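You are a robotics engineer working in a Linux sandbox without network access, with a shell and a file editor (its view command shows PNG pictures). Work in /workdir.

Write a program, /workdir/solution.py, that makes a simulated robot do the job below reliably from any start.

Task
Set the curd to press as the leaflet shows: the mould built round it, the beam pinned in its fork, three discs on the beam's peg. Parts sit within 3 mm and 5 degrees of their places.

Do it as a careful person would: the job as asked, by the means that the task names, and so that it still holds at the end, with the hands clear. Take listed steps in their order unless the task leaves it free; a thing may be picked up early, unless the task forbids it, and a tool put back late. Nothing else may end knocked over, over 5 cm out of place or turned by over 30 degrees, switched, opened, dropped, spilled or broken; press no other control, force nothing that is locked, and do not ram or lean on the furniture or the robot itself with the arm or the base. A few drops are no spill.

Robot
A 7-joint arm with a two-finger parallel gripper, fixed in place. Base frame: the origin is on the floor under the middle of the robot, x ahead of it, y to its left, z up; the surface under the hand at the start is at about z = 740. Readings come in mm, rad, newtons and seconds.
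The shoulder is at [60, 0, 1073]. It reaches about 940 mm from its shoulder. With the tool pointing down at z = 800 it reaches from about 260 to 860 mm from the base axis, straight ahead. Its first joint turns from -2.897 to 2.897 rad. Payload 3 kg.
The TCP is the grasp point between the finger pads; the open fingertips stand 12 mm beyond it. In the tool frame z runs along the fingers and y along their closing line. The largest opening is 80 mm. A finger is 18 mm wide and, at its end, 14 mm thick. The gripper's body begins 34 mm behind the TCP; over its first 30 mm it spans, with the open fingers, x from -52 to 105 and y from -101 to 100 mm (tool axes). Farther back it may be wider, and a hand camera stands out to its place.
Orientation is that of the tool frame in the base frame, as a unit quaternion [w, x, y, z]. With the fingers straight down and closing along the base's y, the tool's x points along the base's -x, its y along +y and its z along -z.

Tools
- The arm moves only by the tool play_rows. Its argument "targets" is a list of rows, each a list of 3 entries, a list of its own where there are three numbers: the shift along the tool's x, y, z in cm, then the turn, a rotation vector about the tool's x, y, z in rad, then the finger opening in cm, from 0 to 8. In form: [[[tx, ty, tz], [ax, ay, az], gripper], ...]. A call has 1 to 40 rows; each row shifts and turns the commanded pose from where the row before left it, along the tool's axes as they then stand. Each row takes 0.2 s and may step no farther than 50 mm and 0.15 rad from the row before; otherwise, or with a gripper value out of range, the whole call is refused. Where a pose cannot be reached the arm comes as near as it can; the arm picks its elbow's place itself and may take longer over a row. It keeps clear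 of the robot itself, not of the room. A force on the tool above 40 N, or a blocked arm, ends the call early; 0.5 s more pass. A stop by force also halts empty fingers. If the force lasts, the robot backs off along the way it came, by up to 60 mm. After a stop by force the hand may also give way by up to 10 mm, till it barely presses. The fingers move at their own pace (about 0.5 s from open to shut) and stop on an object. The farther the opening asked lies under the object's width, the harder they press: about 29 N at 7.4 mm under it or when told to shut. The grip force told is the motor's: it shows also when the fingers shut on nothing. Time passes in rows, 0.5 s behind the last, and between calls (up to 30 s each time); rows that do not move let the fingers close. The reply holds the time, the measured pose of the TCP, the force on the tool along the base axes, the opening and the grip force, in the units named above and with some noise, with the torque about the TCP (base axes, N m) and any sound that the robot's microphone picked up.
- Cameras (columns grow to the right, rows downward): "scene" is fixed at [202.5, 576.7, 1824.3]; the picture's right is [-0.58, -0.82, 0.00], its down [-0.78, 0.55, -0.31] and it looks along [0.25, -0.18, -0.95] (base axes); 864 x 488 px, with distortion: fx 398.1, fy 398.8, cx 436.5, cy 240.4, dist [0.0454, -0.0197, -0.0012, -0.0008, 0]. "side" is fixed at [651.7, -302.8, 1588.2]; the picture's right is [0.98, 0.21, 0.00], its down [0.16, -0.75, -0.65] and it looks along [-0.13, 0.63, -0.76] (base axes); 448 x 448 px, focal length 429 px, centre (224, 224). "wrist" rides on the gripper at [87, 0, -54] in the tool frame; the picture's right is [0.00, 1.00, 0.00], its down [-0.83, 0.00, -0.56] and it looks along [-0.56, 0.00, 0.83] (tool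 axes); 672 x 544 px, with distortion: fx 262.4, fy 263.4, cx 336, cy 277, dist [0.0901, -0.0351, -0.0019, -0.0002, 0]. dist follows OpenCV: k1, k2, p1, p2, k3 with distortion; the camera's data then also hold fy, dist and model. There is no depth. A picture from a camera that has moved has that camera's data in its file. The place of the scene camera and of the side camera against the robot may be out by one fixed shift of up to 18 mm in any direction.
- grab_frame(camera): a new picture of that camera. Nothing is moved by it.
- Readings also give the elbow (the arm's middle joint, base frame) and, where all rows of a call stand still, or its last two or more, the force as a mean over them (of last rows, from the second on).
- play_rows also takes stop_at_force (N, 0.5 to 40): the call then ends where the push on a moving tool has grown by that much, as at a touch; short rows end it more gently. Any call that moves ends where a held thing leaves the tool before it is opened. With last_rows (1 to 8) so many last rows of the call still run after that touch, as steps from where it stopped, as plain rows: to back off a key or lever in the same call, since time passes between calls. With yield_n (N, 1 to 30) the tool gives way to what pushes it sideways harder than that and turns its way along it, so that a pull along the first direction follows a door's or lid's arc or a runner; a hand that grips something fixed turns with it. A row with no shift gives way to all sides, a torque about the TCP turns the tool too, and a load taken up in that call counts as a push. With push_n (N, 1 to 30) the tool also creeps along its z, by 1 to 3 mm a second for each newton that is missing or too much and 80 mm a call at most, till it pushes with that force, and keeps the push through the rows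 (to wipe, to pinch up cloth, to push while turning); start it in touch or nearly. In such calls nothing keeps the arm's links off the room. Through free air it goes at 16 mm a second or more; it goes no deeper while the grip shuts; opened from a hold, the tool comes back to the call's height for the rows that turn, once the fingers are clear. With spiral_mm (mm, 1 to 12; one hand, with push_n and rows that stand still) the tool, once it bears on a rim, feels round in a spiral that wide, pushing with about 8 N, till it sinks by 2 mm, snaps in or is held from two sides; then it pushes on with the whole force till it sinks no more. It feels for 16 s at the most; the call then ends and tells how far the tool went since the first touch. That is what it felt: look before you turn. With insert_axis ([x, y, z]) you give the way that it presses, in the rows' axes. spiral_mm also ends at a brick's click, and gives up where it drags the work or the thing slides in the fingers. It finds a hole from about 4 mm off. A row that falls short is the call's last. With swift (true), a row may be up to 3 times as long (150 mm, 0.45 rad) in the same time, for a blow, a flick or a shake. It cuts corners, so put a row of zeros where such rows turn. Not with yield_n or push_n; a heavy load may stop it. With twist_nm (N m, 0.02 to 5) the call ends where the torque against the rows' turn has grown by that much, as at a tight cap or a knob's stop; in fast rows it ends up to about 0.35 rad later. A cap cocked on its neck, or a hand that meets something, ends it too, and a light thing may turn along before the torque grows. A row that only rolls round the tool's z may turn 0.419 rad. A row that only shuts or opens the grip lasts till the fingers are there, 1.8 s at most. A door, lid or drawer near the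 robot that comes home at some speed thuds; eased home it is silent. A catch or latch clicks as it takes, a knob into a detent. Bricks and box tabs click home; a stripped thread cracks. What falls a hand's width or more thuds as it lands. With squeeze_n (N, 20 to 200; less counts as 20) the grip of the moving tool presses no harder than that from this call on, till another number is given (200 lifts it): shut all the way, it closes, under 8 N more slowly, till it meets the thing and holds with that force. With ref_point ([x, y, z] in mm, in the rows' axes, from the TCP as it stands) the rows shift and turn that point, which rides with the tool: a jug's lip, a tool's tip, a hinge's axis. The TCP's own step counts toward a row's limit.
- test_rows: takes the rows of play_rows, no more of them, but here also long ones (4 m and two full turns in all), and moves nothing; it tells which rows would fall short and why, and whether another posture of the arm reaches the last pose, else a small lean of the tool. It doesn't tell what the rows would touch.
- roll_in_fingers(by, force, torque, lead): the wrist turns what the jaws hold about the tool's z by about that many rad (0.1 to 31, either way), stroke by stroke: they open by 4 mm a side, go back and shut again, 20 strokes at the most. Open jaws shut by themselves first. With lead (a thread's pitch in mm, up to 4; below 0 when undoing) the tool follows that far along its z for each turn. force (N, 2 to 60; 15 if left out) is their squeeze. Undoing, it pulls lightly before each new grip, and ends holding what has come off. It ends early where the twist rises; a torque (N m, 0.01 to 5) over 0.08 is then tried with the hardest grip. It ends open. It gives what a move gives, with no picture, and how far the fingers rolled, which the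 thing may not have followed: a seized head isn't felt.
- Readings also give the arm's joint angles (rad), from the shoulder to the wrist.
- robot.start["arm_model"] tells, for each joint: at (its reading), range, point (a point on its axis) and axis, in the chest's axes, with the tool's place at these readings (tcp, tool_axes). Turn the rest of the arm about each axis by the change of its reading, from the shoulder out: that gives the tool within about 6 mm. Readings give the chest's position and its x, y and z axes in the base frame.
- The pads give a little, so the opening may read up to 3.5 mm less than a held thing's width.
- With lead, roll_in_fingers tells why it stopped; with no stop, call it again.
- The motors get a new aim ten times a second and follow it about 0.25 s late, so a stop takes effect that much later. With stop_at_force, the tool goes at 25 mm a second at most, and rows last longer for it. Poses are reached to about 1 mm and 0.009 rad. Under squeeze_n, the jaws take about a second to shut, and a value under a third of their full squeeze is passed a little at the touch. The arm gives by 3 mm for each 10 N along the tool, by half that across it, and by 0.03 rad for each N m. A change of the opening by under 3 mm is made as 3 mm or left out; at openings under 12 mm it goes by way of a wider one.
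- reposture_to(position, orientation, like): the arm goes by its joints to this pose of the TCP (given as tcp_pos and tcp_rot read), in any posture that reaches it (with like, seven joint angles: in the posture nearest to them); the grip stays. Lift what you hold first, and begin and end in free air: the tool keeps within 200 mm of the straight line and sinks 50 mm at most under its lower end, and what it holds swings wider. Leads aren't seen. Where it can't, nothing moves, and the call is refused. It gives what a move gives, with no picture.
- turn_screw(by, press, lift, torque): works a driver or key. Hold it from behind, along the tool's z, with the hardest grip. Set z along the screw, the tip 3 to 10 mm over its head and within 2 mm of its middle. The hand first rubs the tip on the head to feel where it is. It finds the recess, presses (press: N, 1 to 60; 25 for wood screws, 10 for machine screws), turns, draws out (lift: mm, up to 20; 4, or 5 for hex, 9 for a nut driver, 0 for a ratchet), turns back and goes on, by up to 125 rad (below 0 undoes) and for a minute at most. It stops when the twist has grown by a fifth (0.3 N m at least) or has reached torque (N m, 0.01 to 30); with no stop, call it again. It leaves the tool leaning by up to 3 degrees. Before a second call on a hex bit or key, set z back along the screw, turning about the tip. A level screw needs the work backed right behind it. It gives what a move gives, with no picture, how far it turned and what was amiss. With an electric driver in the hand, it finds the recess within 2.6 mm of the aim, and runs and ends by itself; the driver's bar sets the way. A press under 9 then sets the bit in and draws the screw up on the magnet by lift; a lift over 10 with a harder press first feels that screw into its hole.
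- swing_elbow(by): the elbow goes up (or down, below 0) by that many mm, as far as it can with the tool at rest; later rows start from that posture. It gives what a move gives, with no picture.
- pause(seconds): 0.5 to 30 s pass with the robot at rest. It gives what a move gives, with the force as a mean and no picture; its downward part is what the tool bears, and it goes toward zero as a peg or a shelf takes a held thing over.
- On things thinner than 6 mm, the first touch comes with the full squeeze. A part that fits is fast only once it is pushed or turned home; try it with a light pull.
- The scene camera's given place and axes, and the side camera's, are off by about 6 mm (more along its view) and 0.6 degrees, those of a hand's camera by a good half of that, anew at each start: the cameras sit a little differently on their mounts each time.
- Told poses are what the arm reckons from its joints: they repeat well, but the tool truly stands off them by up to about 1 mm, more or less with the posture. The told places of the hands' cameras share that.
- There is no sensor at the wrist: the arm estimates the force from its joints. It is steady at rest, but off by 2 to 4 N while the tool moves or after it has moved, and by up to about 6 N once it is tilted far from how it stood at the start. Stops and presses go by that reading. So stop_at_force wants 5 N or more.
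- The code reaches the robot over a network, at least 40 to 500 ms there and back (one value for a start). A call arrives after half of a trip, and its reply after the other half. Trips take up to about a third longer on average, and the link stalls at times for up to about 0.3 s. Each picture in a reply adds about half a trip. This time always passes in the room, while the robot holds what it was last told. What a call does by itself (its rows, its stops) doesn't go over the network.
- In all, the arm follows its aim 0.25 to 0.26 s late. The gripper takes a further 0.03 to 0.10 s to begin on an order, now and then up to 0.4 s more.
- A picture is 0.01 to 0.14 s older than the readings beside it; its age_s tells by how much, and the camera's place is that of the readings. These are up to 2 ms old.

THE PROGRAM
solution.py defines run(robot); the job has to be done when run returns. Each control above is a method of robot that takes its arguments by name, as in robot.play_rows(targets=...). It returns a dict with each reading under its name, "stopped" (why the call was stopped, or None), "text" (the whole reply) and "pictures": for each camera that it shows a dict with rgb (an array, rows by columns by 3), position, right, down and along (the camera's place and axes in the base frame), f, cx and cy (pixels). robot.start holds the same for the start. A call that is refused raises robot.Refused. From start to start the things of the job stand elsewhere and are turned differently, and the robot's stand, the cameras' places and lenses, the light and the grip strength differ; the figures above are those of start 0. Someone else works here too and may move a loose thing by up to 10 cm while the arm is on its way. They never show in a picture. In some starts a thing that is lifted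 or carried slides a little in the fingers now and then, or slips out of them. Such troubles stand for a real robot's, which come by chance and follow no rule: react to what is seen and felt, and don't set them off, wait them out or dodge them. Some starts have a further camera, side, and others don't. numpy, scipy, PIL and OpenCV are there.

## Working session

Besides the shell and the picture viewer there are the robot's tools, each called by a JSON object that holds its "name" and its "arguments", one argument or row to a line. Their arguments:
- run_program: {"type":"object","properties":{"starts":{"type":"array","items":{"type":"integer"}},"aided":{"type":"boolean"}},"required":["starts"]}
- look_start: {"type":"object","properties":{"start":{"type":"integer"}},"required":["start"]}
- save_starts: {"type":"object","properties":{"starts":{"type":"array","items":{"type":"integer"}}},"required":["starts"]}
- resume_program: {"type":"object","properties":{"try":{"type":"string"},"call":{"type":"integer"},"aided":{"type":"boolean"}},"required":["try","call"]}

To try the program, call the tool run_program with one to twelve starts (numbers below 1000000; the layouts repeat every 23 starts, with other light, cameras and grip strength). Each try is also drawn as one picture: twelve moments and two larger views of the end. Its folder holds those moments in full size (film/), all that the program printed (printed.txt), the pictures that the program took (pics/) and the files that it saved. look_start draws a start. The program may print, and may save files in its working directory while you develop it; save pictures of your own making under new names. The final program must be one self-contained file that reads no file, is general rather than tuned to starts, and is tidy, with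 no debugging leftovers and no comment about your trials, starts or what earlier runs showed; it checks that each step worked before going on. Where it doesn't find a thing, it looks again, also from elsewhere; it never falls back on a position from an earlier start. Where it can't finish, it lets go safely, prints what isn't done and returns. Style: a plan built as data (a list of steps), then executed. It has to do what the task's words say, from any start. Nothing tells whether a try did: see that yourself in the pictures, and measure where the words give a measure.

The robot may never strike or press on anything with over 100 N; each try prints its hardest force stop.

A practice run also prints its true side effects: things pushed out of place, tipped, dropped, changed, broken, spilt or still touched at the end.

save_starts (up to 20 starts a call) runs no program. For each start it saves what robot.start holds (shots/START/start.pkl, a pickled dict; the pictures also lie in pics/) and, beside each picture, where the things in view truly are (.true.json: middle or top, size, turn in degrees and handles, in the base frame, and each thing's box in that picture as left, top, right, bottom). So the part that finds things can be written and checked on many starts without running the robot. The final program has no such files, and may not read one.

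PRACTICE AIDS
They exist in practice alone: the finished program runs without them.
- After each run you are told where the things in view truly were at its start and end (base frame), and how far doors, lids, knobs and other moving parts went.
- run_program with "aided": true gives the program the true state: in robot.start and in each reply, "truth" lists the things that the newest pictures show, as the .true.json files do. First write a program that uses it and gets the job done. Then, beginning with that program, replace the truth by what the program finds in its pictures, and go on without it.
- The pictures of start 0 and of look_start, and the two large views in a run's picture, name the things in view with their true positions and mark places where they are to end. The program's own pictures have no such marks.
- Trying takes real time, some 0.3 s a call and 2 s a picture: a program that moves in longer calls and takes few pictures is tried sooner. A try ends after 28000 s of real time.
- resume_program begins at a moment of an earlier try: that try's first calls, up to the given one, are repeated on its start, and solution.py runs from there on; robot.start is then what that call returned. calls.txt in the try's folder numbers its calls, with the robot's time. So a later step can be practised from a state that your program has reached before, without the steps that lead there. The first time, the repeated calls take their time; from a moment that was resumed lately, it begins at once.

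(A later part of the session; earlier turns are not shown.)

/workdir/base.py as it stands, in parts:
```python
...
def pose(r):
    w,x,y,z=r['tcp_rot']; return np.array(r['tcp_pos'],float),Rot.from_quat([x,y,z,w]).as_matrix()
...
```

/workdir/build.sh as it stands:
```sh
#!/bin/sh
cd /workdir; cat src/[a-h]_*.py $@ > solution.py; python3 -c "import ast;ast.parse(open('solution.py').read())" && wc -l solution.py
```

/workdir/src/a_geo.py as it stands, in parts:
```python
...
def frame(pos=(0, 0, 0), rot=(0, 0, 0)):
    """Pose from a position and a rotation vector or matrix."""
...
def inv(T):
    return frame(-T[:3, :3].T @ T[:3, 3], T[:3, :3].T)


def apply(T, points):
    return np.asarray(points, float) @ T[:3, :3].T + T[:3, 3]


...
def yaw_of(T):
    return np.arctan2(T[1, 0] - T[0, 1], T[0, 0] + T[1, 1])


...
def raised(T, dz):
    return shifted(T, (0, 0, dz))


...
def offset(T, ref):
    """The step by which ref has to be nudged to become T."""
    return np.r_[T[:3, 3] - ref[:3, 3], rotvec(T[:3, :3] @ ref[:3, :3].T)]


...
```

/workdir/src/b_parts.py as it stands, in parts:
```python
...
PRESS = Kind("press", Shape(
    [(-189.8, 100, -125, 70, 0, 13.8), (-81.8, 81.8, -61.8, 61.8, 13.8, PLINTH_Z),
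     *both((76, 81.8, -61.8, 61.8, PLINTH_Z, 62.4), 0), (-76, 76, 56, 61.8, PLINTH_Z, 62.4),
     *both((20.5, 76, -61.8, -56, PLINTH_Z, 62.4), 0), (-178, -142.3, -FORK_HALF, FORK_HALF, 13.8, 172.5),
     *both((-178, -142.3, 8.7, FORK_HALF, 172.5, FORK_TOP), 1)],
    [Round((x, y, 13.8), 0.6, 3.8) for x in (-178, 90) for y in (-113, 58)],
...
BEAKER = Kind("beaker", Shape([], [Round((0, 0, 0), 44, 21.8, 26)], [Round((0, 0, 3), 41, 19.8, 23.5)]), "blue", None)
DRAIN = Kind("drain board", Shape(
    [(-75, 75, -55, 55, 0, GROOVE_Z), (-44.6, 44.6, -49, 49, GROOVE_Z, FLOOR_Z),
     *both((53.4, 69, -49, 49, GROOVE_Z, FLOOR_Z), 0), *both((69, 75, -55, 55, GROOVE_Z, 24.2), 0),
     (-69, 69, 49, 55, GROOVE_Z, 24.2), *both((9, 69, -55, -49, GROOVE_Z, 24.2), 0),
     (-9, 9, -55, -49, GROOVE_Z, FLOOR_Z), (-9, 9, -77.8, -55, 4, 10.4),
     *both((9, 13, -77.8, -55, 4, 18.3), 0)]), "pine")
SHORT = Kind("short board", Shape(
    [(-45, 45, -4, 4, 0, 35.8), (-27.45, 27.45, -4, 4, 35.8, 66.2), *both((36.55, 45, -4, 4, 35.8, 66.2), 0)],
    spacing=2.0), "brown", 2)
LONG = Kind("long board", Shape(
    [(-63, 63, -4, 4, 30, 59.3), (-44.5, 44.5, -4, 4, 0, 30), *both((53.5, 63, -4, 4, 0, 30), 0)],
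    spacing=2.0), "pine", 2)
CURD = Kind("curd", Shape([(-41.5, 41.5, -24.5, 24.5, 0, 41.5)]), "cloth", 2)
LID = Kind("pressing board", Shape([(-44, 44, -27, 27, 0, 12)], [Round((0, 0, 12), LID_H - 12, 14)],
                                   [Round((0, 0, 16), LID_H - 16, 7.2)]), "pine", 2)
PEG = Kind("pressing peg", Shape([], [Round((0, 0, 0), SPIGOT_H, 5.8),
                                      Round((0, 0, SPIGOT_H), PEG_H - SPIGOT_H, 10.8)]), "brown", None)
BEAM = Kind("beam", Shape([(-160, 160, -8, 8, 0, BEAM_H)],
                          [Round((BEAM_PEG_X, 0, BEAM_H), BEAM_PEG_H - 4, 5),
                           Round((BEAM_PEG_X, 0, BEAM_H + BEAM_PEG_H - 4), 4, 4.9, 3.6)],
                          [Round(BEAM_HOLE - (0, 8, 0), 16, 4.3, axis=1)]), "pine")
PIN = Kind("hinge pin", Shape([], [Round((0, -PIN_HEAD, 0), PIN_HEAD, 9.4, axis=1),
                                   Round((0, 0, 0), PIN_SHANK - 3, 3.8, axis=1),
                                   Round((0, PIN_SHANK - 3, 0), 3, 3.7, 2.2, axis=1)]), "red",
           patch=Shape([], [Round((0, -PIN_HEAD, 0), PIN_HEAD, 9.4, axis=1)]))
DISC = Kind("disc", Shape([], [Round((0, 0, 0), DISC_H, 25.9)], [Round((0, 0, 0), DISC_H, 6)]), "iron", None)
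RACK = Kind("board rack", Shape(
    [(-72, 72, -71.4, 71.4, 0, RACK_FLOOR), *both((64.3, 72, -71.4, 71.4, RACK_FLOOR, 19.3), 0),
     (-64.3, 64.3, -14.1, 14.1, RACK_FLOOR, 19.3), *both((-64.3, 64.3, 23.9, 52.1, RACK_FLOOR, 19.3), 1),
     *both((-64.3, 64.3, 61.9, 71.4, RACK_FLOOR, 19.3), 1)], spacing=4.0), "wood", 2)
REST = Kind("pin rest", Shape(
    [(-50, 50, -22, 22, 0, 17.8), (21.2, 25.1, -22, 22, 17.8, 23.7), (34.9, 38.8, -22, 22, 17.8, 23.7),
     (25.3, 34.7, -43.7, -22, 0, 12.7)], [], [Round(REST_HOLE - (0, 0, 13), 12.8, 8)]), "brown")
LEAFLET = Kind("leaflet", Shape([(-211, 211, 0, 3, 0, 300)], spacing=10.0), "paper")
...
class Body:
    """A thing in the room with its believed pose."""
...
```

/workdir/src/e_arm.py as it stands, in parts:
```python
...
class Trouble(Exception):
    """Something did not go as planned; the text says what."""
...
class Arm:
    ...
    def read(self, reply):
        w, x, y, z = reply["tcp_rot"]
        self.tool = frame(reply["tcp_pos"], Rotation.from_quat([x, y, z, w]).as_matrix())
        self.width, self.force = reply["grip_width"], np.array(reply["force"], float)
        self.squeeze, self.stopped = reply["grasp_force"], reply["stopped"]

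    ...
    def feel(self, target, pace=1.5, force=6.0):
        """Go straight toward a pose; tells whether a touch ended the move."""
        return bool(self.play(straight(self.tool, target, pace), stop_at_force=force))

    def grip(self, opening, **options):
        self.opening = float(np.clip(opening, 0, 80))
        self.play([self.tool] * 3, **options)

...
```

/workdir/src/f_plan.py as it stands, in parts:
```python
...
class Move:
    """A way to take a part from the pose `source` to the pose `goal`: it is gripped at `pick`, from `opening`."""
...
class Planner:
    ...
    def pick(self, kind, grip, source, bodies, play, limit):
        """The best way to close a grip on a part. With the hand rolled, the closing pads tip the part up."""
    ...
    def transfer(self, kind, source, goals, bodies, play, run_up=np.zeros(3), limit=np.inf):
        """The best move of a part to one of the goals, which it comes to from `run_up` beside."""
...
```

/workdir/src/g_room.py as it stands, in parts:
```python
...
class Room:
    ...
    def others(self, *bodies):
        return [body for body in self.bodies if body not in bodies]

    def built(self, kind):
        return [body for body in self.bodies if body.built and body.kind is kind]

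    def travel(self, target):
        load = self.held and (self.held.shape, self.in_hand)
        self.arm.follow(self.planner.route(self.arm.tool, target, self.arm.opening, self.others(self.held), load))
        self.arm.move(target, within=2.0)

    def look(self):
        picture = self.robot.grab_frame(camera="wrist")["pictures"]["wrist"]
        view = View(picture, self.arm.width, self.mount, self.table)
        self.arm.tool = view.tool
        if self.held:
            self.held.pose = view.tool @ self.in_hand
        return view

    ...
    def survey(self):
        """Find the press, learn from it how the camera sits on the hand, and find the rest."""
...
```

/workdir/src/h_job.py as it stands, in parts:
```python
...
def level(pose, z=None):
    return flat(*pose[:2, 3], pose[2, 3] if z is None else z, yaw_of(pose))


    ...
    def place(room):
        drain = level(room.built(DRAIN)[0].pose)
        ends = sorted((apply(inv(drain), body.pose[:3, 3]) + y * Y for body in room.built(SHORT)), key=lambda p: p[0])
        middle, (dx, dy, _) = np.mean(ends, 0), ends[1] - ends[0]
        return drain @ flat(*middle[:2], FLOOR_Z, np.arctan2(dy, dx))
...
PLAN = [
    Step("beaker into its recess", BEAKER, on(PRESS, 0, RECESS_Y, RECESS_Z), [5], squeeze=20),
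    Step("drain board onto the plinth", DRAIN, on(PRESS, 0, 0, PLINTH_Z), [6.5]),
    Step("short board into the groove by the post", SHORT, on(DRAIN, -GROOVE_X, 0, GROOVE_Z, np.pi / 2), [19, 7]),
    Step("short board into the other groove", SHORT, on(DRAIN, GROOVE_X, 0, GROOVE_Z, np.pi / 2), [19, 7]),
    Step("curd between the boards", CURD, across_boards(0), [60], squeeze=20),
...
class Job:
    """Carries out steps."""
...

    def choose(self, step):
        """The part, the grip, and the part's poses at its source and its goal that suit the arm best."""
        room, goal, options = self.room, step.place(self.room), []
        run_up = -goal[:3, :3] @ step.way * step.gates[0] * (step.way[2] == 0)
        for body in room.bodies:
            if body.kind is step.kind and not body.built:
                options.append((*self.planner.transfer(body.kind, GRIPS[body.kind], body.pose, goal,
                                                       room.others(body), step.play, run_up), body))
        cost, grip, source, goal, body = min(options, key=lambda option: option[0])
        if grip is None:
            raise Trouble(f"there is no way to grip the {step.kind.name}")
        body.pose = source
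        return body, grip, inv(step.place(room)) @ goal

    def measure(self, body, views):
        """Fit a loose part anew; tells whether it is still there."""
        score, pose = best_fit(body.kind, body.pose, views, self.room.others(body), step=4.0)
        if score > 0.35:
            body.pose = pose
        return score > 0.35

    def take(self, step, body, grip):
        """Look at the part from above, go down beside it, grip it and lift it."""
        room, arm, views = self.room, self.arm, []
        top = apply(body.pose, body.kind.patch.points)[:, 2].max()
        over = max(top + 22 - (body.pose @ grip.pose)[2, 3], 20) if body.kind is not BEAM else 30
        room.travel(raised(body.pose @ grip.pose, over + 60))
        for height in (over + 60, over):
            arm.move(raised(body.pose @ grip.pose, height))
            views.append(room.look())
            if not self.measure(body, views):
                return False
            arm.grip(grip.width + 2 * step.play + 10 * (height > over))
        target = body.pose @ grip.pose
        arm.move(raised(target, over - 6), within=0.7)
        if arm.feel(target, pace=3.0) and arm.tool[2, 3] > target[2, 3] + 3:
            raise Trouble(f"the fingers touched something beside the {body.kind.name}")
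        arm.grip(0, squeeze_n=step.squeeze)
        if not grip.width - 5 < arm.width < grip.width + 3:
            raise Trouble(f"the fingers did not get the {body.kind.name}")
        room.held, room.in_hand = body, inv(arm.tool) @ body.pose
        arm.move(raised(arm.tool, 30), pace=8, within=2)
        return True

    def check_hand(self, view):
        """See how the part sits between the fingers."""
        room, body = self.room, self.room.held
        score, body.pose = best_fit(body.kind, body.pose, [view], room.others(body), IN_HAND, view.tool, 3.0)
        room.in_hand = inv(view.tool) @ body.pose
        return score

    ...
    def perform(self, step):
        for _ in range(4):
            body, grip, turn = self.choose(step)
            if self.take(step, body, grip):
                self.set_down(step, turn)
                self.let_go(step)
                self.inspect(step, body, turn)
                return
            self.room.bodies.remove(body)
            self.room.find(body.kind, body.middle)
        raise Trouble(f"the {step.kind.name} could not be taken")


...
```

```bash
cd /workdir && python3 - <<'E'
s=open('src/h_job.py').read()
a=s.index('    def choose(self, step):'); b=s.index('    def measure(self')
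s=s[:a]+'''    def choose(self, step):
        """The part and the move that suit the arm best."""
        room, goal, best = self.room, step.place(self.room), (None, Move())
        run_up = -goal[:3, :3] @ step.way * step.gates[0] * (step.way[2] == 0)
        for body in room.bodies:
            if body.kind is step.kind and not body.built:
                move = self.planner.transfer(body.kind, body.pose, [goal], room.others(body), step.play, run_up,
                                             best[1].cost)
                if move.grip:
                    best = (body, move)
        if best[0] is None:
            raise Trouble(f"there is no way to grip the {step.kind.name}")
        return best

'''+s[b:]
a=s.index('    def take(self, step'); b=s.index('    def check_hand(self')
s=s[:a]+'''    def take(self, step, body, move):
        """Look at the part from above, go down beside it, grip it and lift it."""
        room, arm, views = self.room, self.arm, []
        body.pose, hold = move.source, inv(move.source) @ move.pick
        top = apply(body.pose, body.kind.patch.points)[:, 2].max()
        over = max(top + 22 - move.pick[2, 3], 20) if body.kind is not BEAM else 30
        room.travel(raised(move.pick, over + 60))
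        for height in (over + 60, over):
            arm.move(raised(body.pose @ hold, height))
            views.append(room.look())
            if not self.measure(body, views):
                return False
            arm.grip(move.opening + 10 * (height > over))
        target = body.pose @ hold
        arm.move(raised(target, over - 6), within=0.7)
        if arm.feel(target, pace=3.0) and arm.tool[2, 3] > target[2, 3] + 3:
            raise Trouble(f"the fingers touched something beside the {body.kind.name}")
        arm.grip(0, squeeze_n=step.squeeze)
        if not move.grip.width - 5 < arm.width < move.grip.width + 3:
            raise Trouble(f"the fingers did not get the {body.kind.name}")
        room.held, room.in_hand = body, inv(move.grip.pose) @ frame(-(inv(target) @ arm.tool)[:3, 3] * (1, 0, 1))
        room.in_hand = frame(-(inv(target) @ arm.tool)[:3, 3] * (1, 0, 1)) @ inv(move.grip.pose)
        arm.move(raised(arm.tool, 30), pace=8, within=2)
        return True

'''+s[b:]
s=s.replace('''        room.held, room.in_hand = body, inv(move.grip.pose) @ frame(-(inv(target) @ arm.tool)[:3, 3] * (1, 0, 1))
        room.in_hand = frame(''','''        room.held = body
        room.in_hand = frame(''')
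s=s.replace('''            body, grip, turn = self.choose(step)
            if self.take(step, body, grip):
''','''            body, move = self.choose(step)
            turn = inv(step.place(self.room)) @ move.goal
            if self.take(step, body, move):
''')
open('src/h_job.py','w').write(s)
E
cat > dbg.py <<'E'


# ======================= dev only
import pickle, os, sys, traceback, time
np.set_printoptions(suppress=True, linewidth=200, precision=2)
CFG = dict(resume=None, steps=None)
KINDS = {k.name: k for k in (PRESS, BEAKER, DRAIN, SHORT, LONG, CURD, LID, PEG, BEAM, PIN, DISC, RACK, REST, LEAFLET)}
LOG = open('log.txt', 'w')
def log(*a): print(*a, file=LOG, flush=True)
def p6(v): return '(%.1f %.1f %.1f | %.1f %.1f %.1f)' % (*v[:3], *np.degrees(v[3:]))
def pT(T): return '[%.1f %.1f %.1f yaw %.1f tilt %.1f]' % (*T[:3, 3], np.degrees(yaw_of(T)), np.degrees(np.arccos(np.clip(abs(T[2, 2]), 0, 1))))
class Proxy:
    def __init__(s, r, start, n=0): s.r, s.start, s.n, s.Refused, s.last, s.pics = r, start, n, r.Refused, r.start, 0
    def __getattr__(s, name):
        def call(**k):
            try: rep = getattr(s.r, name)(**k)
            except s.r.Refused as e:
                s.n += 1; log('   #%d %s REFUSED %s' % (s.n, name, e)); raise
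            s.n += 1
            if 'tcp_pos' in rep: s.last = rep
            o = {a: (np.round(b, 2).tolist() if a == 'insert_axis' else b) for a, b in k.items() if a != 'targets'}
            if name == 'grab_frame': s.pics += 1; log('   #%d picture %d' % (s.n, s.pics))
            elif 'tcp_pos' in rep:
                extra = {a: b for a, b in rep.items() if a not in ('t', 'tcp_pos', 'tcp_rot', 'force', 'moment', 'grip_width', 'grasp_force', 'joint angles', 'elbow', 'chest position', 'chest axes', 'pictures', 'text', 'truth') and b}
                log('   #%d t%.0f %s %s %s -> %s F%s w%.1f g%.0f %s' % (s.n, rep.get('t', 0), name[:4], len(k.get('targets', [])), o or '', np.array(rep['tcp_pos']), np.array(rep['force']), rep['grip_width'], rep['grasp_force'], extra or ''))
            return rep
        return call
def trace(cls, name, after=None):
    f = getattr(cls, name)
    def g(self, *a, **k):
        log(' >' + name, *[x.kind.name if isinstance(x, Body) else x.name if isinstance(x, Kind) else '' for x in a])
        r = f(self, *a, **k)
        if after: log(' <' + name, after(self, r, *a))
        return r
    setattr(cls, name, g)
def dump(job, name):
    R = job.room
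    pickle.dump(dict(bodies=[(b.kind.name, {k: v for k, v in vars(b).items() if k not in ('kind', 'shape')}) for b in R.bodies], mount=R.mount, table=R.table, n=R.robot.n,
                     start={k: v for k, v in R.robot.start.items() if k != 'truth'}), open(name, 'wb'))
def load(robot, f):
    d = pickle.load(open(f, 'rb'))
    job = Job(Proxy(robot, d['start'], d['n'])); R = job.room
    for n, v in d['bodies']:
        b = Body(KINDS[n], v['pose']); vars(b).update(v); R.bodies.append(b)
    R.mount, R.table = d['mount'], d['table']; R.arm.read(robot.start); R.arm.opening = min(80, R.arm.width)
    return job
def inB(R, T): return inv(level(R.built(PRESS)[0].pose)) @ T
exec(open('/workdir/traces.py').read()) if False else None
E
sed -i '$d' dbg.py
cat > traces.py <<'E'
trace(Job, 'choose', lambda j, r, st: 'cost %.1f grip %s lean %.0f open %.1f' % (r[1].cost, r[1].grip.pose[:3, 3], np.degrees(np.arctan2(r[1].grip.pose[2, 0], -r[1].grip.pose[2, 2])), r[1].opening))
trace(Job, 'measure', lambda j, r, b, v: '%s %s' % (r, pT(b.pose)))
trace(Job, 'take'); trace(Job, 'set_down'); trace(Job, 'let_go')
trace(Job, 'pass_gate', lambda j, r, st, target, way, gate, stop: 'gate %.1f stop %.1f left %s' % (gate, stop, p6(offset(j.arm.tool, target))))
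_ch = Job.check_hand
def ch(self, view):
    before = self.room.in_hand; s = _ch(self, view)
    log(' check_hand %.2f change %s skew@tool %s' % (s, p6(offset(self.room.in_hand, before)), p6(offset(self.room.skew @ self.arm.tool, self.arm.tool)))); return s
Job.check_hand = ch
trace(Job, 'inspect', lambda j, r, st, b, t: 'score %.2f off %s inB %s' % (r[0], p6(r[1]), pT(inB(j.room, b.pose))))
def run(robot):
    try:
        if CFG['resume']: job = load(robot, CFG['resume'][0]); first = CFG['resume'][1]
        else:
            job = Job(Proxy(robot, robot.start)); job.room.survey(); first = 0
        for i, step in enumerate(PLAN):
            if i < first or (CFG['steps'] and i >= CFG['steps']): continue
            dump(job, 'state%d.pkl' % i); log('STEP', i, step.text, 'after call', job.room.robot.n); print('STEP', i, job.room.robot.n)
            job.perform(step)
    except Exception:
        log(traceback.format_exc()); print(traceback.format_exc()[-300:])
E
cat > mk.sh <<'E'
#!/bin/sh
# usage: mk.sh [run step [laststep]]  -> dev build
cd /workdir
if [ -n "$1" ] && [ "$1" != "-" ]; then echo "CFG['resume']=('/workdir/runs/$1/state$2.pkl',$2)" > /tmp/cfg.py; python3 -c "import pickle;print('call',pickle.load(open('/workdir/runs/$1/state$2.pkl','rb'))['n'])"; else : > /tmp/cfg.py; fi
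[ -n "$3" ] && echo "CFG['steps']=$3" >> /tmp/cfg.py
./build.sh dbg.py traces.py /tmp/cfg.py
E
chmod +x mk.sh; ./mk.sh
```

```text
1416 solution.py
```

{"name": "run_program", "arguments": {
  "starts": [1]
}}

```text
start 1: the program ran to its end; ended at 870 s after 430 calls; force stops 1, the hardest at 48 N; side effects: sk curd disc1 is still touched; picture: runs/014_start1/film.png
truly, at the start (base frame, mm): whey beaker middle [499.0, 403.0, 762.0], turned 168.0 degrees; drain board middle [449.0, 570.0, 752.0], turned -172.0 degrees; short mould board middle [267.0, 323.0, 779.0], turned 45.0 degrees; short mould board middle [240.0, 349.0, 779.0], turned 45.0 degrees; curd bundle middle [802.0, 84.0, 762.0], turned 125.0 degrees; long mould board middle [212.0, 376.0, 776.0], turned 45.0 degrees; long mould board middle [185.0, 403.0, 776.0], turned 45.0 degrees; pressing board middle [754.0, -93.0, 755.0], turned -165.0 degrees; pressing peg middle [596.0, 97.0, 761.0], turned -127.0 degrees; press beam middle [367.0, 123.0, 774.0], turned -43.0 degrees; hinge pin middle [639.0, -60.0, 762.0], turned -68.0 degrees; iron disc middle [544.0, 44.0, 746.0], turned -44.0 degrees; iron disc middle [684.0, 131.0, 746.0], turned 98.0 degrees; iron disc middle [776.0, -227.0, 746.0], turned 105.0 degrees
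truly, at the end (base frame, mm): whey beaker middle [469.0, 149.0, 768.0], turned 123.0 degrees; drain board middle [526.0, 207.0, 808.0], turned -45.0 degrees; short mould board middle [569.0, 181.0, 835.0], turned 45.0 degrees; short mould board middle [499.0, 251.0, 836.0], turned 45.0 degrees; curd bundle middle [536.0, 215.0, 831.0], turned 135.0 degrees; long mould board middle [511.0, 193.0, 839.0], turned -45.0 degrees; long mould board middle [557.0, 239.0, 839.0], turned -45.0 degrees; pressing board middle [533.0, 217.0, 868.0], turned -45.0 degrees; pressing peg middle [534.0, 218.0, 891.0], turned -179.0 degrees; press beam middle [524.0, 227.0, 947.0], turned -44.0 degrees; hinge pin middle [415.0, 324.0, 925.0], turned -45.0 degrees; iron disc middle [544.0, 44.0, 746.0], turned -44.0 degrees; iron disc middle [624.0, 129.0, 940.0], turned 138.0 degrees; iron disc middle [776.0, -227.0, 746.0], turned 105.0 degrees; pin rest middle [627.0, -33.0, 752.0], turned -67.0 degrees; leaflet middle [747.0, 371.0, 873.0], turned -44.0 degrees
STEP 0 43
STEP 1 71
STEP 2 102
STEP 3 135
STEP 4 169
STEP 5 200
STEP 6 235
STEP 7 269
STEP 8 305
STEP 9 335
STEP 10 366
STEP 11 400
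STEP 12 429
 "solution.py", line 832, in follow
    raise Trouble(f"the arm stopped on its way ({self.stopped})")
<run_path>.Trouble: the arm stopped on its way (stopped in row 35: the force on the tool passed its limit at 48 N (the readings are from after the stop); the commanded pose is now the measured one)
```

View /workdir/runs/014_start1/film.png

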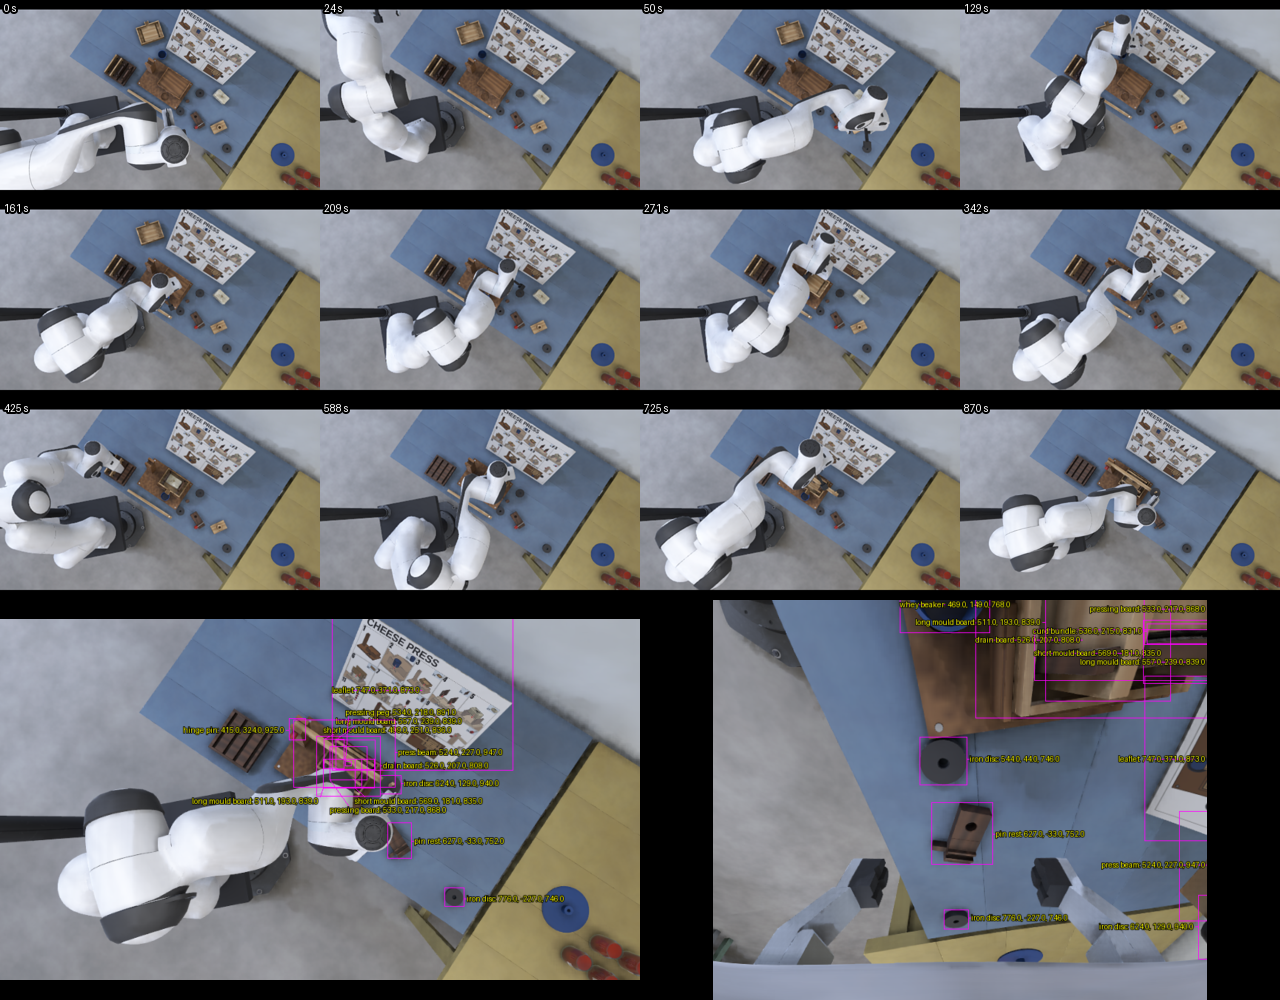

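```bash
cd /workdir; grep -v '^   #' runs/014_start1/log.txt | grep -v '^ >' | cut -c1-170
```

```text
STEP 0 beaker into its recess after call 43
 <choose cost 0.3 grip [ 0.    0.   40.15] lean 16 open 61.0
 <measure True [499.5 401.6 740.7 yaw 74.9 tilt 0.0]
 <measure True [499.5 401.6 740.8 yaw 75.0 tilt 0.0]
 check_hand 0.94 change (-0.3 0.2 0.3 | -0.0 0.0 -0.0) skew@tool (0.2 0.1 -0.3 | 0.1 0.0 0.0)
 check_hand 0.92 change (-0.0 0.0 0.0 | -0.0 -0.0 -0.0) skew@tool (0.3 0.2 -0.3 | 0.0 0.1 0.0)
 <pass_gate gate 5.0 stop -2.0 left (0.1 0.4 -1.6 | 0.0 0.1 -0.1)
 <inspect score 0.95 off (1.2 -0.6 -3.0 | 0.3 -0.1 -0.1) inB [0.9 -92.6 6.0 yaw 74.9 tilt 0.3]
STEP 1 drain board onto the plinth after call 71
 <choose cost 1.8 grip [55.   52.   26.81] lean 8 open 16.0
 <measure True [451.8 557.6 740.4 yaw -172.2 tilt 0.1]
 <measure True [451.7 557.5 740.7 yaw -172.2 tilt 0.0]
 check_hand 0.93 change (0.8 0.0 0.6 | 0.4 0.0 0.2) skew@tool (-0.0 0.3 -0.0 | -0.0 -0.1 -0.0)
 check_hand 0.93 change (0.1 -0.1 0.0 | 0.1 0.0 0.0) skew@tool (0.1 0.4 0.2 | -0.0 -0.1 0.0)
 <pass_gate gate 6.5 stop -2.0 left (0.6 0.3 0.6 | 0.4 0.1 0.1)
 <inspect score 0.99 off (0.5 0.4 0.3 | 0.0 0.0 0.1) inB [0.5 0.4 56.3 yaw 0.1 tilt 0.0]
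STEP 2 short board into the groove by the post after call 102
 <choose cost 1.6 grip [-32.     0.    61.89] lean 25 open 18.0
 <measure True [240.1 348.6 746.0 yaw -134.7 tilt 0.1]
 <measure True [240.2 348.5 746.1 yaw -134.5 tilt 0.1]
 check_hand 0.91 change (0.6 0.1 -0.5 | 0.1 0.4 0.0) skew@tool (0.1 0.3 -0.6 | -0.0 0.0 -0.0)
 check_hand 0.87 change (-0.0 0.0 0.0 | 0.0 0.0 -0.1) skew@tool (0.2 0.3 -0.3 | -0.1 0.0 -0.0)
 <pass_gate gate 19.0 stop 10.0 left (0.5 0.5 9.6 | -0.1 0.0 -0.1)
 <pass_gate gate 7.0 stop -2.0 left (0.6 0.7 0.2 | 0.2 0.0 -0.1)
 <inspect score 0.76 off (-0.8 0.0 0.7 | -0.5 0.1 -0.1) inB [-48.5 1.1 62.6 yaw -90.0 tilt 0.5]
STEP 3 short board into the other groove after call 135
 <choose cost 0.1 grip [ 0.    0.   60.21] lean 8 open 18.0
 <measure True [267.2 321.8 746.3 yaw 45.4 tilt 0.1]
 <measure True [267.4 321.8 746.0 yaw 45.4 tilt 0.1]
 check_hand 0.93 change (-0.5 0.2 0.2 | -0.0 -0.3 0.1) skew@tool (-0.3 0.2 -0.0 | 0.0 -0.1 0.1)
 check_hand 0.93 change (-0.0 -0.0 0.0 | 0.0 0.0 0.0) skew@tool (-0.4 -0.0 0.1 | 0.0 -0.1 0.0)
 <pass_gate gate 19.0 stop 10.0 left (-0.3 0.1 11.0 | 0.1 -0.2 0.4)
 <pass_gate gate 7.0 stop -2.0 left (-1.8 2.0 -0.2 | -0.1 -0.2 -0.1)
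 <inspect score 0.88 off (0.9 1.7 -0.5 | 0.8 -0.3 -0.1) inB [47.8 1.4 61.3 yaw 90.0 tilt 0.9]
STEP 4 curd between the boards after call 169
 <choose cost 0.1 grip [ 0.  0. 28.] lean 0 open 60.0
 <measure True [803.3 82.3 737.9 yaw 124.4 tilt 0.1]
 <measure True [803.6 81.8 738.1 yaw 124.5 tilt 0.1]
 check_hand 0.80 change (0.8 0.1 -0.6 | 0.1 0.2 0.1) skew@tool (0.8 -1.1 0.0 | 0.3 0.3 -0.1)
 check_hand 0.81 change (0.2 -0.1 -0.1 | 0.1 0.2 -0.1) skew@tool (0.7 -0.9 -0.2 | 0.3 0.3 -0.0)
 <pass_gate gate 60.0 stop -2.0 left (0.6 1.7 -1.1 | -1.3 -2.0 0.2)
 <inspect score 0.88 off (1.0 -1.1 -1.3 | 0.9 -0.6 0.0) inB [-1.4 2.3 67.2 yaw -179.8 tilt 1.1]
STEP 5 long board onto the far slots after call 200
 <choose cost 0.1 grip [ 0.   0.  58.5] lean 0 open 18.0
 <measure True [185.9 401.8 746.1 yaw -134.6 tilt 0.1]
 <measure True [186.4 401.9 746.2 yaw -134.5 tilt 0.1]
 check_hand 0.95 change (0.0 0.5 0.0 | -0.4 0.1 0.0) skew@tool (0.8 -1.4 -0.5 | 0.2 0.3 -0.1)
 check_hand 0.95 change (0.1 0.0 -0.0 | -0.0 0.0 -0.0) skew@tool (0.4 -0.7 -0.0 | 0.2 0.1 0.0)
 <pass_gate gate 60.0 stop 33.0 left (-1.5 0.3 32.8 | -0.0 -0.0 0.2)
 <pass_gate gate 30.0 stop -2.0 left (0.3 -2.2 0.1 | 0.7 0.6 -0.3)
 <inspect score 0.93 off (-1.7 0.6 -2.3 | -0.4 -0.0 -0.2) inB [1.3 32.6 66.2 yaw 180.0 tilt 0.4]
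STEP 6 long board onto the near slots after call 235
 <choose cost 0.1 grip [ 0.    0.   59.71] lean 8 open 18.0
 <measure True [213.8 375.4 746.1 yaw 45.4 tilt 0.1]
 <measure True [213.7 375.4 746.0 yaw 45.4 tilt 0.1]
 check_hand 0.94 change (0.7 0.2 -0.1 | -0.1 0.1 -0.0) skew@tool (0.1 0.0 -0.5 | -0.0 0.1 0.1)
 check_hand 0.91 change (-0.0 0.1 0.1 | -0.1 0.1 0.0) skew@tool (0.3 0.1 -0.6 | -0.0 0.1 0.1)
 <pass_gate gate 60.0 stop 33.0 left (0.4 -0.6 31.4 | 0.1 -0.1 -0.2)
 <pass_gate gate 30.0 stop -2.0 left (-0.6 -0.5 -0.2 | -0.1 -0.0 -0.4)
 <inspect score 0.84 off (0.2 -1.0 -1.9 | -0.5 0.3 -0.2) inB [-0.0 -31.8 66.6 yaw -0.0 tilt 0.6]
STEP 7 pressing board onto the curd after call 269
 <choose cost 0.1 grip [ 0.   0.  29.5] lean 0 open 38.0
 <measure True [754.5 -94.3 739.3 yaw 14.7 tilt 0.0]
 <measure True [754.5 -94.4 739.4 yaw 14.6 tilt 0.1]
 check_hand 0.86 change (1.3 -0.0 -0.2 | -0.0 -0.1 -0.2) skew@tool (0.0 0.7 -0.4 | -0.2 -0.1 0.0)
 check_hand 0.86 change (0.0 -0.0 0.0 | -0.0 0.0 0.0) skew@tool (-0.2 0.4 -0.2 | -0.2 -0.1 0.0)
 <pass_gate gate 16.0 stop -2.0 left (-3.2 0.5 -0.4 | -0.2 0.3 -0.3)
 <inspect score 0.74 off (2.2 1.4 -0.6 | 0.7 -2.5 1.0) inB [-2.5 -0.2 111.9 yaw -178.8 tilt 2.6]
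STEP 8 pressing peg into its socket after call 305
 <choose cost 0.2 grip [ 0.    0.   35.21] lean -8 open 31.6
 <measure True [596.3 95.6 740.2 yaw 80.6 tilt 0.0]
 <measure True [596.2 95.5 740.5 yaw 82.8 tilt 0.1]
 check_hand 0.76 change (-0.4 0.1 0.3 | -0.1 2.2 0.0) skew@tool (-0.3 -0.3 -0.0 | 0.1 -0.1 -0.0)
 check_hand 0.72 change (-0.0 0.2 -0.2 | -0.1 -3.6 0.0) skew@tool (-0.1 0.1 -0.2 | -0.0 -0.0 -0.0)
 <pass_gate gate 12.5 stop -2.0 left (-0.5 0.3 0.8 | 0.0 0.3 0.0)
 <inspect score 0.90 off (0.7 -0.5 0.0 | 0.3 -0.3 0.0) inB [-1.8 0.4 129.4 yaw 76.2 tilt 0.4]
STEP 9 beam into the fork after call 335
 <choose cost 1.3 grip [-7.    0.   17.21] lean 8 open 26.0
 <measure True [367.5 122.5 739.7 yaw -43.4 tilt 0.2]
 <measure True [367.6 122.3 739.5 yaw -43.4 tilt 0.2]
 check_hand 0.97 change (0.0 0.1 -0.2 | 0.0 -0.1 0.0) skew@tool (0.2 -0.3 -0.3 | 0.1 -0.0 0.0)
 check_hand 0.98 change (-0.0 0.0 0.1 | 0.0 0.0 -0.0) skew@tool (0.5 -0.2 -0.4 | 0.1 0.1 0.1)
 <pass_gate gate 30.0 stop -2.0 left (0.1 -0.1 -2.2 | 0.1 0.0 -0.1)
 <inspect score 0.95 off (-1.2 -0.1 -2.0 | 0.2 -0.2 -0.2) inB [-16.4 -0.1 172.2 yaw -0.2 tilt 0.3]
STEP 10 hinge pin through fork and beam after call 366
 <choose cost 0.4 grip [  0. -14.   4.] lean 0 open 28.8
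 <measure True [626.6 -65.6 761.8 yaw -69.2 tilt 0.0]
 <measure True [626.5 -65.7 762.0 yaw -68.8 tilt 0.0]
 check_hand 0.91 change (-1.6 0.5 1.3 | 0.0 -0.1 -0.9) skew@tool (0.4 0.4 -0.1 | -0.1 0.1 0.0)
 check_hand 0.88 change (-0.3 -0.1 0.2 | 0.0 -0.0 -0.1) skew@tool (0.4 0.0 0.2 | -0.0 0.1 0.1)
 <pass_gate gate 45.0 stop -2.0 left (0.8 1.1 -1.3 | 0.1 0.1 0.3)
 <inspect score 0.86 off (-0.1 -1.1 -1.5 | 0.0 0.2 -0.2) inB [-160.3 -21.4 183.7 yaw -0.2 tilt 0.2]
STEP 11 disc 1 onto the beam's peg after call 400
 <choose cost 1.1 grip [ 0.    0.   17.28] lean 35 open 61.8
 <measure True [684.3 130.2 740.5 yaw -25.1 tilt 0.0]
 <measure True [684.5 130.0 740.4 yaw -25.2 tilt 0.0]
 check_hand 0.89 change (-0.2 0.1 1.2 | 0.1 -4.3 0.1) skew@tool (0.8 1.4 -0.9 | -0.1 0.1 0.1)
 check_hand 0.81 change (0.1 0.0 -0.1 | 0.0 1.0 0.0) skew@tool (0.7 1.3 -0.8 | -0.1 0.1 0.1)
 <pass_gate gate 45.5 stop -2.0 left (-0.2 1.0 -1.7 | 0.1 0.1 -0.3)
 <inspect score 0.88 off (-0.3 0.3 -2.0 | 1.6 0.4 -0.2) inB [123.1 -0.8 192.5 yaw 59.5 tilt 1.6]
STEP 12 disc 2 onto the beam's peg after call 429
 <choose cost 0.3 grip [ 0.  0. 14.] lean 0 open 61.8
Traceback (most recent call last):
  File "solution.py", line 1414, in run
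    job.perform(step)
    ~~~~~~~~~~~^^^^^^
  File "solution.py", line 1334, in perform
    if self.take(step, body, move):
       ~~~~~~~~~^^^^^^^^^^^^^^^^^^
  File "solution.py", line 1380, in g
    r = f(self, *a, **k)
  File "solution.py", line 1259, in take
    room.travel(raised(move.pick, over + 60))
    ~~~~~~~~~~~^^^^^^^^^^^^^^^^^^^^^^^^^^^^^^
  File "solution.py", line 1052, in travel
    self.arm.follow(self.planner.route(self.arm.tool, target, self.arm.opening, self.others(self.held), load))
    ~~~~~~~~~~~~~~~^^^^^^^^^^^^^^^^^^^^^^^^^^^^^^^^^^^^^^^^^^^^^^^^^^^^^^^^^^^^^^^^^^^^^^^^^^^^^^^^^^^^^^^^^^^
  File "solution.py", line 832, in follow
    raise Trouble(f"the arm stopped on its way ({self.stopped})")
<run_path>.Trouble: the arm stopped on its way (stopped in row 35: the force on the tool passed its limit at 48 N (the readings are from after the stop); the commanded po
```

```bash
cd /workdir && awk '/^STEP 4/,/^STEP 8/' runs/014_start1/log.txt | cut -c1-210 | grep -v '^ >' | awk '/check_hand/{p=1} /<inspect/{p=0; print} p||/picture/' | sed 's/the commanded pose is now the measured one//' | head -90
```

```text
   #173 picture 39
   #176 picture 40
   #186 picture 41
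 check_hand 0.80 change (0.8 0.1 -0.6 | 0.1 0.2 0.1) skew@tool (0.8 -1.1 0.0 | 0.3 0.3 -0.1)
   #187 t376 play 2  -> [533.8 218.1 901.6] F[-1.1 -1.4 -0.4] w51.0 g19 {"joints allow a turn about the tool's z of": [0.698, -5.585]}
   #188 t377 play 2  -> [534.7 216.8 902.2] F[-0.1  0.6 -1.7] w51.0 g20 {"joints allow a turn about the tool's z of": [0.698, -5.585]}
   #189 picture 42
 check_hand 0.81 change (0.2 -0.1 -0.1 | 0.1 0.2 -0.1) skew@tool (0.7 -0.9 -0.2 | 0.3 0.3 -0.0)
   #190 t380 play 5 {'stop_at_force': 6.0} -> [534.7 216.8 897. ] F[-0.3 -1.1 -2.5] w51.0 g20 {"joints allow a turn about the tool's z of": [0.698, -5.585]}
   #191 t382 play 40 {'stop_at_force': 6.0} -> [534.4 217.1 895.4] F[-1.8 -0.7 -0.8] w51.0 g20 {'stopped': "stopped in row 5: the force on the tool changed by as much as was asked; the commanded pose now lies o
   #192 t388 play 3 {'push_n': 8, 'spiral_mm': 3, 'insert_axis': [0.01, -0.0, 1.0]} -> [535.6 217.5 834.9] F[ 0.3 -0.4 -0.7] w51.0 g20 {'stopped': 'stopped in row 3: it sank and bears again, or is held from two
   #193 t389 play 1 {'stop_at_force': 6.0} -> [535.8 217.7 834.8] F[ 0.8 -1.7  0.1] w51.0 g20 {"joints allow a turn about the tool's z of": [1.571, -5.585]}
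 <pass_gate gate 60.0 stop -2.0 left (0.6 1.7 -1.1 | -1.3 -2.0 0.2)
   #194 t391 play 3  -> [535.9 217.6 833.7] F[-0.4 -0.9  2. ] w63.0 g0 {'mean force': [-0.13, -1.14, 1.56], "joints allow a turn about the tool's z of": [1.571, -5.585]}
   #195 t393 play 9  -> [535.7 217.8 878.4] F[-0.5 -1.7 -2.4] w63.0 g0 {"joints allow a turn about the tool's z of": [0.698, -5.585]}
   #196 t395 play 3  -> [535.7 217.8 878.4] F[-0.6 -1.8 -2.4] w80.0 g0 {'mean force': [-0.54, -1.78, -2.37], "joints allow a turn about the tool's z of": [0.698, -5.585]}
   #197 picture 43
   #198 t402 play 31  -> [534.1 223.2 914.7] F[-0.1 -1.1 -2.5] w80.0 g0 {'mean force': [-0.15, -0.72, -1.72], "joints allow a turn about the tool's z of": [3.316, -2.793]}
   #199 t403 play 2  -> [534.7 221.3 915.7] F[-1.3 -0.5 -0.9] w80.0 g0 {"joints allow a turn about the tool's z of": [3.316, -2.793]}
   #200 picture 44
 <inspect score 0.88 off (1.0 -1.1 -1.3 | 0.9 -0.6 0.0) inB [-1.4 2.3 67.2 yaw -179.8 tilt 1.1]
   #204 picture 45
   #207 picture 46
   #219 picture 47
 check_hand 0.95 change (0.0 0.5 0.0 | -0.4 0.1 0.0) skew@tool (0.8 -1.4 -0.5 | 0.2 0.3 -0.1)
   #220 t440 play 2  -> [556.2 241.4 933.9] F[-0.5 -0.9  0.7] w7.2 g40 {"joints allow a turn about the tool's z of": [0.698, -5.585]}
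   #221 t441 play 2  -> [557.1 240.5 933.4] F[-0.8 -0.8 -0.6] w7.2 g40 {"joints allow a turn about the tool's z of": [0.698, -5.585]}
   #222 picture 48
 check_hand 0.95 change (0.1 0.0 -0.0 | -0.0 0.0 -0.0) skew@tool (0.4 -0.7 -0.0 | 0.2 0.1 0.0)
   #223 t443 play 5 {'stop_at_force': 6.0} -> [556.9 239.8 928.9] F[-1.1 -0.4 -1.3] w7.2 g40 {"joints allow a turn about the tool's z of": [0.698, -5.585]}
   #224 t450 play 29 {'stop_at_force': 6.0} -> [555.8 239.6 900.1] F[-1.  -0.7  1.5] w7.2 g40 {"joints allow a turn about the tool's z of": [0.698, -5.585]}
 <pass_gate gate 60.0 stop 33.0 left (-1.5 0.3 32.8 | -0.0 -0.0 0.2)
   #225 t451 play 3 {'stop_at_force': 6.0} -> [558.  238.8 898.7] F[-0.4 -0.5  0.1] w7.2 g40 {"joints allow a turn about the tool's z of": [0.698, -5.585]}
   #226 t453 play 34 {'stop_at_force': 6.0} -> [558.  239.  897.7] F[-0.8 -1.1  1.5] w7.2 g40 {'stopped': "stopped in row 4: the force on the tool changed by as much as was asked; the commanded pose now lies on
   #227 t466 play 3 {'push_n': 8, 'spiral_mm': 3, 'insert_axis': [0.01, 0.01, 1.0]} -> [557.5 237.  867.4] F[-0.4 -0.1  1.4] w7.2 g40 {'stopped': 'stopped in row 3: it sank and bears again, or is held from two 
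   #228 t468 play 3 {'stop_at_force': 6.0} -> [557.6 237.1 867.4] F[-0.2  0.5 -0.1] w7.2 g40 {'stopped': "stopped in row 3: the force on the tool changed by as much as was asked; the commanded pose now lies on 
 <pass_gate gate 30.0 stop -2.0 left (0.3 -2.2 0.1 | 0.7 0.6 -0.3)
   #229 t469 play 3  -> [557.6 237.1 867.3] F[ 0.1  0.4 -0.6] w19.2 g0 {'mean force': [0.09, 0.42, -0.52], "joints allow a turn about the tool's z of": [0.698, -5.585]}
   #230 t472 play 9  -> [557.8 237.5 912. ] F[-0.2 -0.7 -0.6] w19.2 g0 {"joints allow a turn about the tool's z of": [0.698, -5.585]}
   #231 t474 play 3  -> [557.8 237.6 911.9] F[-0.2 -0.7 -0.6] w79.5 g0 {'mean force': [-0.23, -0.69, -0.61], "joints allow a turn about the tool's z of": [0.698, -5.585]}
   #232 picture 49
   #233 t481 play 30  -> [555.1 242.3 925.2] F[ 0.5 -1.4 -1. ] w79.5 g0 {'mean force': [0.28, -1.26, -0.84], "joints allow a turn about the tool's z of": [3.142, -2.967]}
   #234 t482 play 2  -> [556.  241.5 925. ] F[-0.6 -0.1 -1.1] w79.5 g0 {"joints allow a turn about the tool's z of": [3.142, -2.967]}
   #235 picture 50
 <inspect score 0.93 off (-1.7 0.6 -2.3 | -0.4 -0.0 -0.2) inB [1.3 32.6 66.2 yaw 180.0 tilt 0.4]
   #239 picture 51
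   #242 picture 52
   #252 picture 53
 check_hand 0.94 change (0.7 0.2 -0.1 | -0.1 0.1 -0.0) skew@tool (0.1 0.0 -0.5 | -0.0 0.1 0.1)
   #253 t514 play 2  -> [512.2 193.9 934.6] F[-1.   0.5  1.4] w7.2 g40 {"joints allow a turn about the tool's z of": [0.873, -5.585]}
   #254 t516 play 2  -> [513.  192.7 934.5] F[-2.8 -0.5  0.2] w7.2 g40 {"joints allow a turn about the tool's z of": [0.873, -5.585]}
   #255 t517 play 2  -> [513.  192.8 935.1] F[-0.4 -0.7  1.7] w7.2 g41 {"joints allow a turn about the tool's z of": [0.873, -5.585]}
   #256 picture 54
 check_hand 0.91 change (-0.0 0.1 0.1 | -0.1 0.1 0.0) skew@tool (0.3 0.1 -0.6 | -0.0 0.1 0.1)
   #257 t519 play 6 {'stop_at_force': 6.0} -> [511.8 194.  930.1] F[ 0.2 -0.7  2.4] w7.2 g41 {"joints allow a turn about the tool's z of": [0.873, -5.585]}
   #258 t526 play 29 {'stop_at_force': 6.0} -> [513.1 192.3 900.3] F[-1.1 -1.3  0.9] w7.2 g40 {"joints allow a turn about the tool's z of": [0.873, -5.585]}
 <pass_gate gate 60.0 stop 33.0 left (0.4 -0.6 31.4 | 0.1 -0.1 -0.2)
   #259 t527 play 1 {'stop_at_force': 6.0} -> [512.1 193.3 900.2] F[ 0.  -2.1  0.7] w7.2 g40 {"joints allow a turn about the tool's z of": [0.873, -5.585]}
   #260 t529 play 34 {'stop_at_force': 6.0} -> [512.4 192.7 896.8] F[0.5 0.1 0.7] w7.2 g40 {'stopped': "stopped in row 7: the force on the tool changed by as much as was asked; the commanded pose now lies on th
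   #261 t533 play 3 {'push_n': 8, 'spiral_mm': 3, 'insert_axis': [-0.13, 0.01, 0.99]} -> [512.1 192.4 868.7] F[-1.9  0.6 -0.3] w7.2 g40 {'stopped': 'stopped in row 3: it sank and bears again, or is held from tw
   #262 t535 play 2 {'stop_at_force': 6.0} -> [512.1 192.4 868.7] F[-2.5  0.4  0.6] w7.2 g40 {'stopped': "stopped in row 2: the force on the tool changed by as much as was asked; the commanded pose now lies on 
 <pass_gate gate 30.0 stop -2.0 left (-0.6 -0.5 -0.2 | -0.1 -0.0 -0.4)
   #263 t536 play 3  -> [512.1 192.5 868.7] F[-2.2  0.8  0.1] w19.2 g0 {'mean force': [-2.26, 0.77, 0.16], "joints allow a turn about the tool's z of": [0.873, -5.585]}
   #264 t539 play 9  -> [512.3 192.6 913.3] F[ 0.8 -0.6  0.6] w19.2 g0 {"joints allow a turn about the tool's z of": [0.873, -5.585]}
   #265 t540 play 3  -> [512.3 192.6 913.3] F[ 0.9 -0.7  0.6] w80.0 g0 {'mean force': [0.84, -0.58, 0.6], "joints allow a turn about the tool's z of": [0.873, -5.585]}
   #266 picture 55
   #267 t547 play 29  -> [510.2 197.8 925.5] F[ 0.5 -0.5  0.8] w80.0 g0 {'mean force': [0.57, -0.65, 0.6], "joints allow a turn about the tool's z of": [3.142, -2.967]}
   #268 t548 play 2  -> [510.1 196.8 925.6] F[-0.5 -0.3  0.6] w80.0 g0 {"joints allow a turn about the tool's z of": [3.142, -2.967]}
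   #269 picture 56
 <inspect score 0.84 off (0.2 -1.0 -1.9 | -0.5 0.3 -0.2) inB [-0.0 -31.8 66.6 yaw -0.0 tilt 0.6]
   #274 picture 57
   #279 picture 58
   #290 picture 59
 check_hand 0.86 change (1.3 -0.0 -0.2 | -0.0 -0.1 -0.2) skew@tool (0.0 0.7 -0.4 | -0.2 -0.1 0.0)
   #291 t588 play 2  -> [534.7 217.8 903.9] F[-1.2 -2.   0. ] w27.4 g40 {"joints allow a turn about the tool's z of": [2.967, -3.316]}
   #292 t589 play 2  -> [534.6 217.1 904.9] F[0.3 0.5 0.2] w27.4 g40 {"joints allow a turn about the tool's z of": [2.967, -3.316]}
   #293 t590 play 2  -> [535.2 216.9 903.6] F[-1.3 -0.2  1.5] w27.4 g40 {"joints allow a turn about the tool's z of": [2.967, -3.316]}
   #294 picture 60
 check_hand 0.86 change (0.0 -0.0 0.0 | -0.0 0.0 0.0) skew@tool (-0.2 0.4 -0.2 | -0.2 -0.1 0.0)
   #295 t592 play 5 {'stop_at_force': 6.0} -> [535.1 217.8 899.8] F[-1.4 -0.2  1.5] w27.4 g40 {"joints allow a turn about the tool's z of": [2.967, -3.316]}
   #296 t594 play 20 {'stop_at_force': 6.0} -> [535.3 218.3 897.7] F[-1.7 -2.6  1.4] w27.4 g40 {'stopped': "stopped in row 5: the force on the tool changed by as much as was asked; the commanded pose now lies o
   #297 t602 play 3 {'push_n': 8, 'spiral_mm': 3, 'insert_axis': [0.01, 0.0, 1.0]} -> [532.  218.  881.8] F[-0.3 -0.8  1.7] w27.6 g40 {'stopped': 'stopped in row 3: it sank and bears again, or is held from two 
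   #298 t604 play 2 {'stop_at_force': 6.0} -> [532.1 218.  881.8] F[-1.1 -0.7  3.6] w27.6 g41 {"joints allow a turn about the tool's z of": [2.967, -3.316]}
 <pass_gate gate 16.0 stop -2.0 left (-3.2 0.5 -0.4 | -0.2 0.3 -0.3)
   #299 t605 play 3  -> [531.9 218.4 881.3] F[-2.9 -1.3  5.9] w39.3 g0 {'mean force': [-2.62, -1.14, 5.75], "joints allow a turn about the tool's z of": [2.967, -3.316]}
   #300 t608 play 9  -> [532.4 218.1 924.8] F[-0.5 -1.7  0. ] w39.6 g0 {"joints allow a turn about the tool's z of": [2.967, -3.316]}
   #301 t609 play 3  -> [532.3 218.2 924.7] F[-0.6 -1.7  0. ] w79.6 g0 {'mean force': [-0.57, -1.71, 0.04], "joints allow a turn about the tool's z of": [2.967, -3.316]}
   #302 picture 61
   #303 t612 play 11  -> [530.4 221.3 953.4] F[-0.8 -0.9 -0.7] w79.6 g0 {'mean force': [-1.05, -1.18, -0.69], "joints allow a turn about the tool's z of": [3.142, -2.967]}
   #304 t614 play 2  -> [530.1 220.4 954.3] F[-0.4 -1.8  0.4] w79.6 g0 {"joints allow a turn about the tool's z of": [3.142, -2.967]}
```

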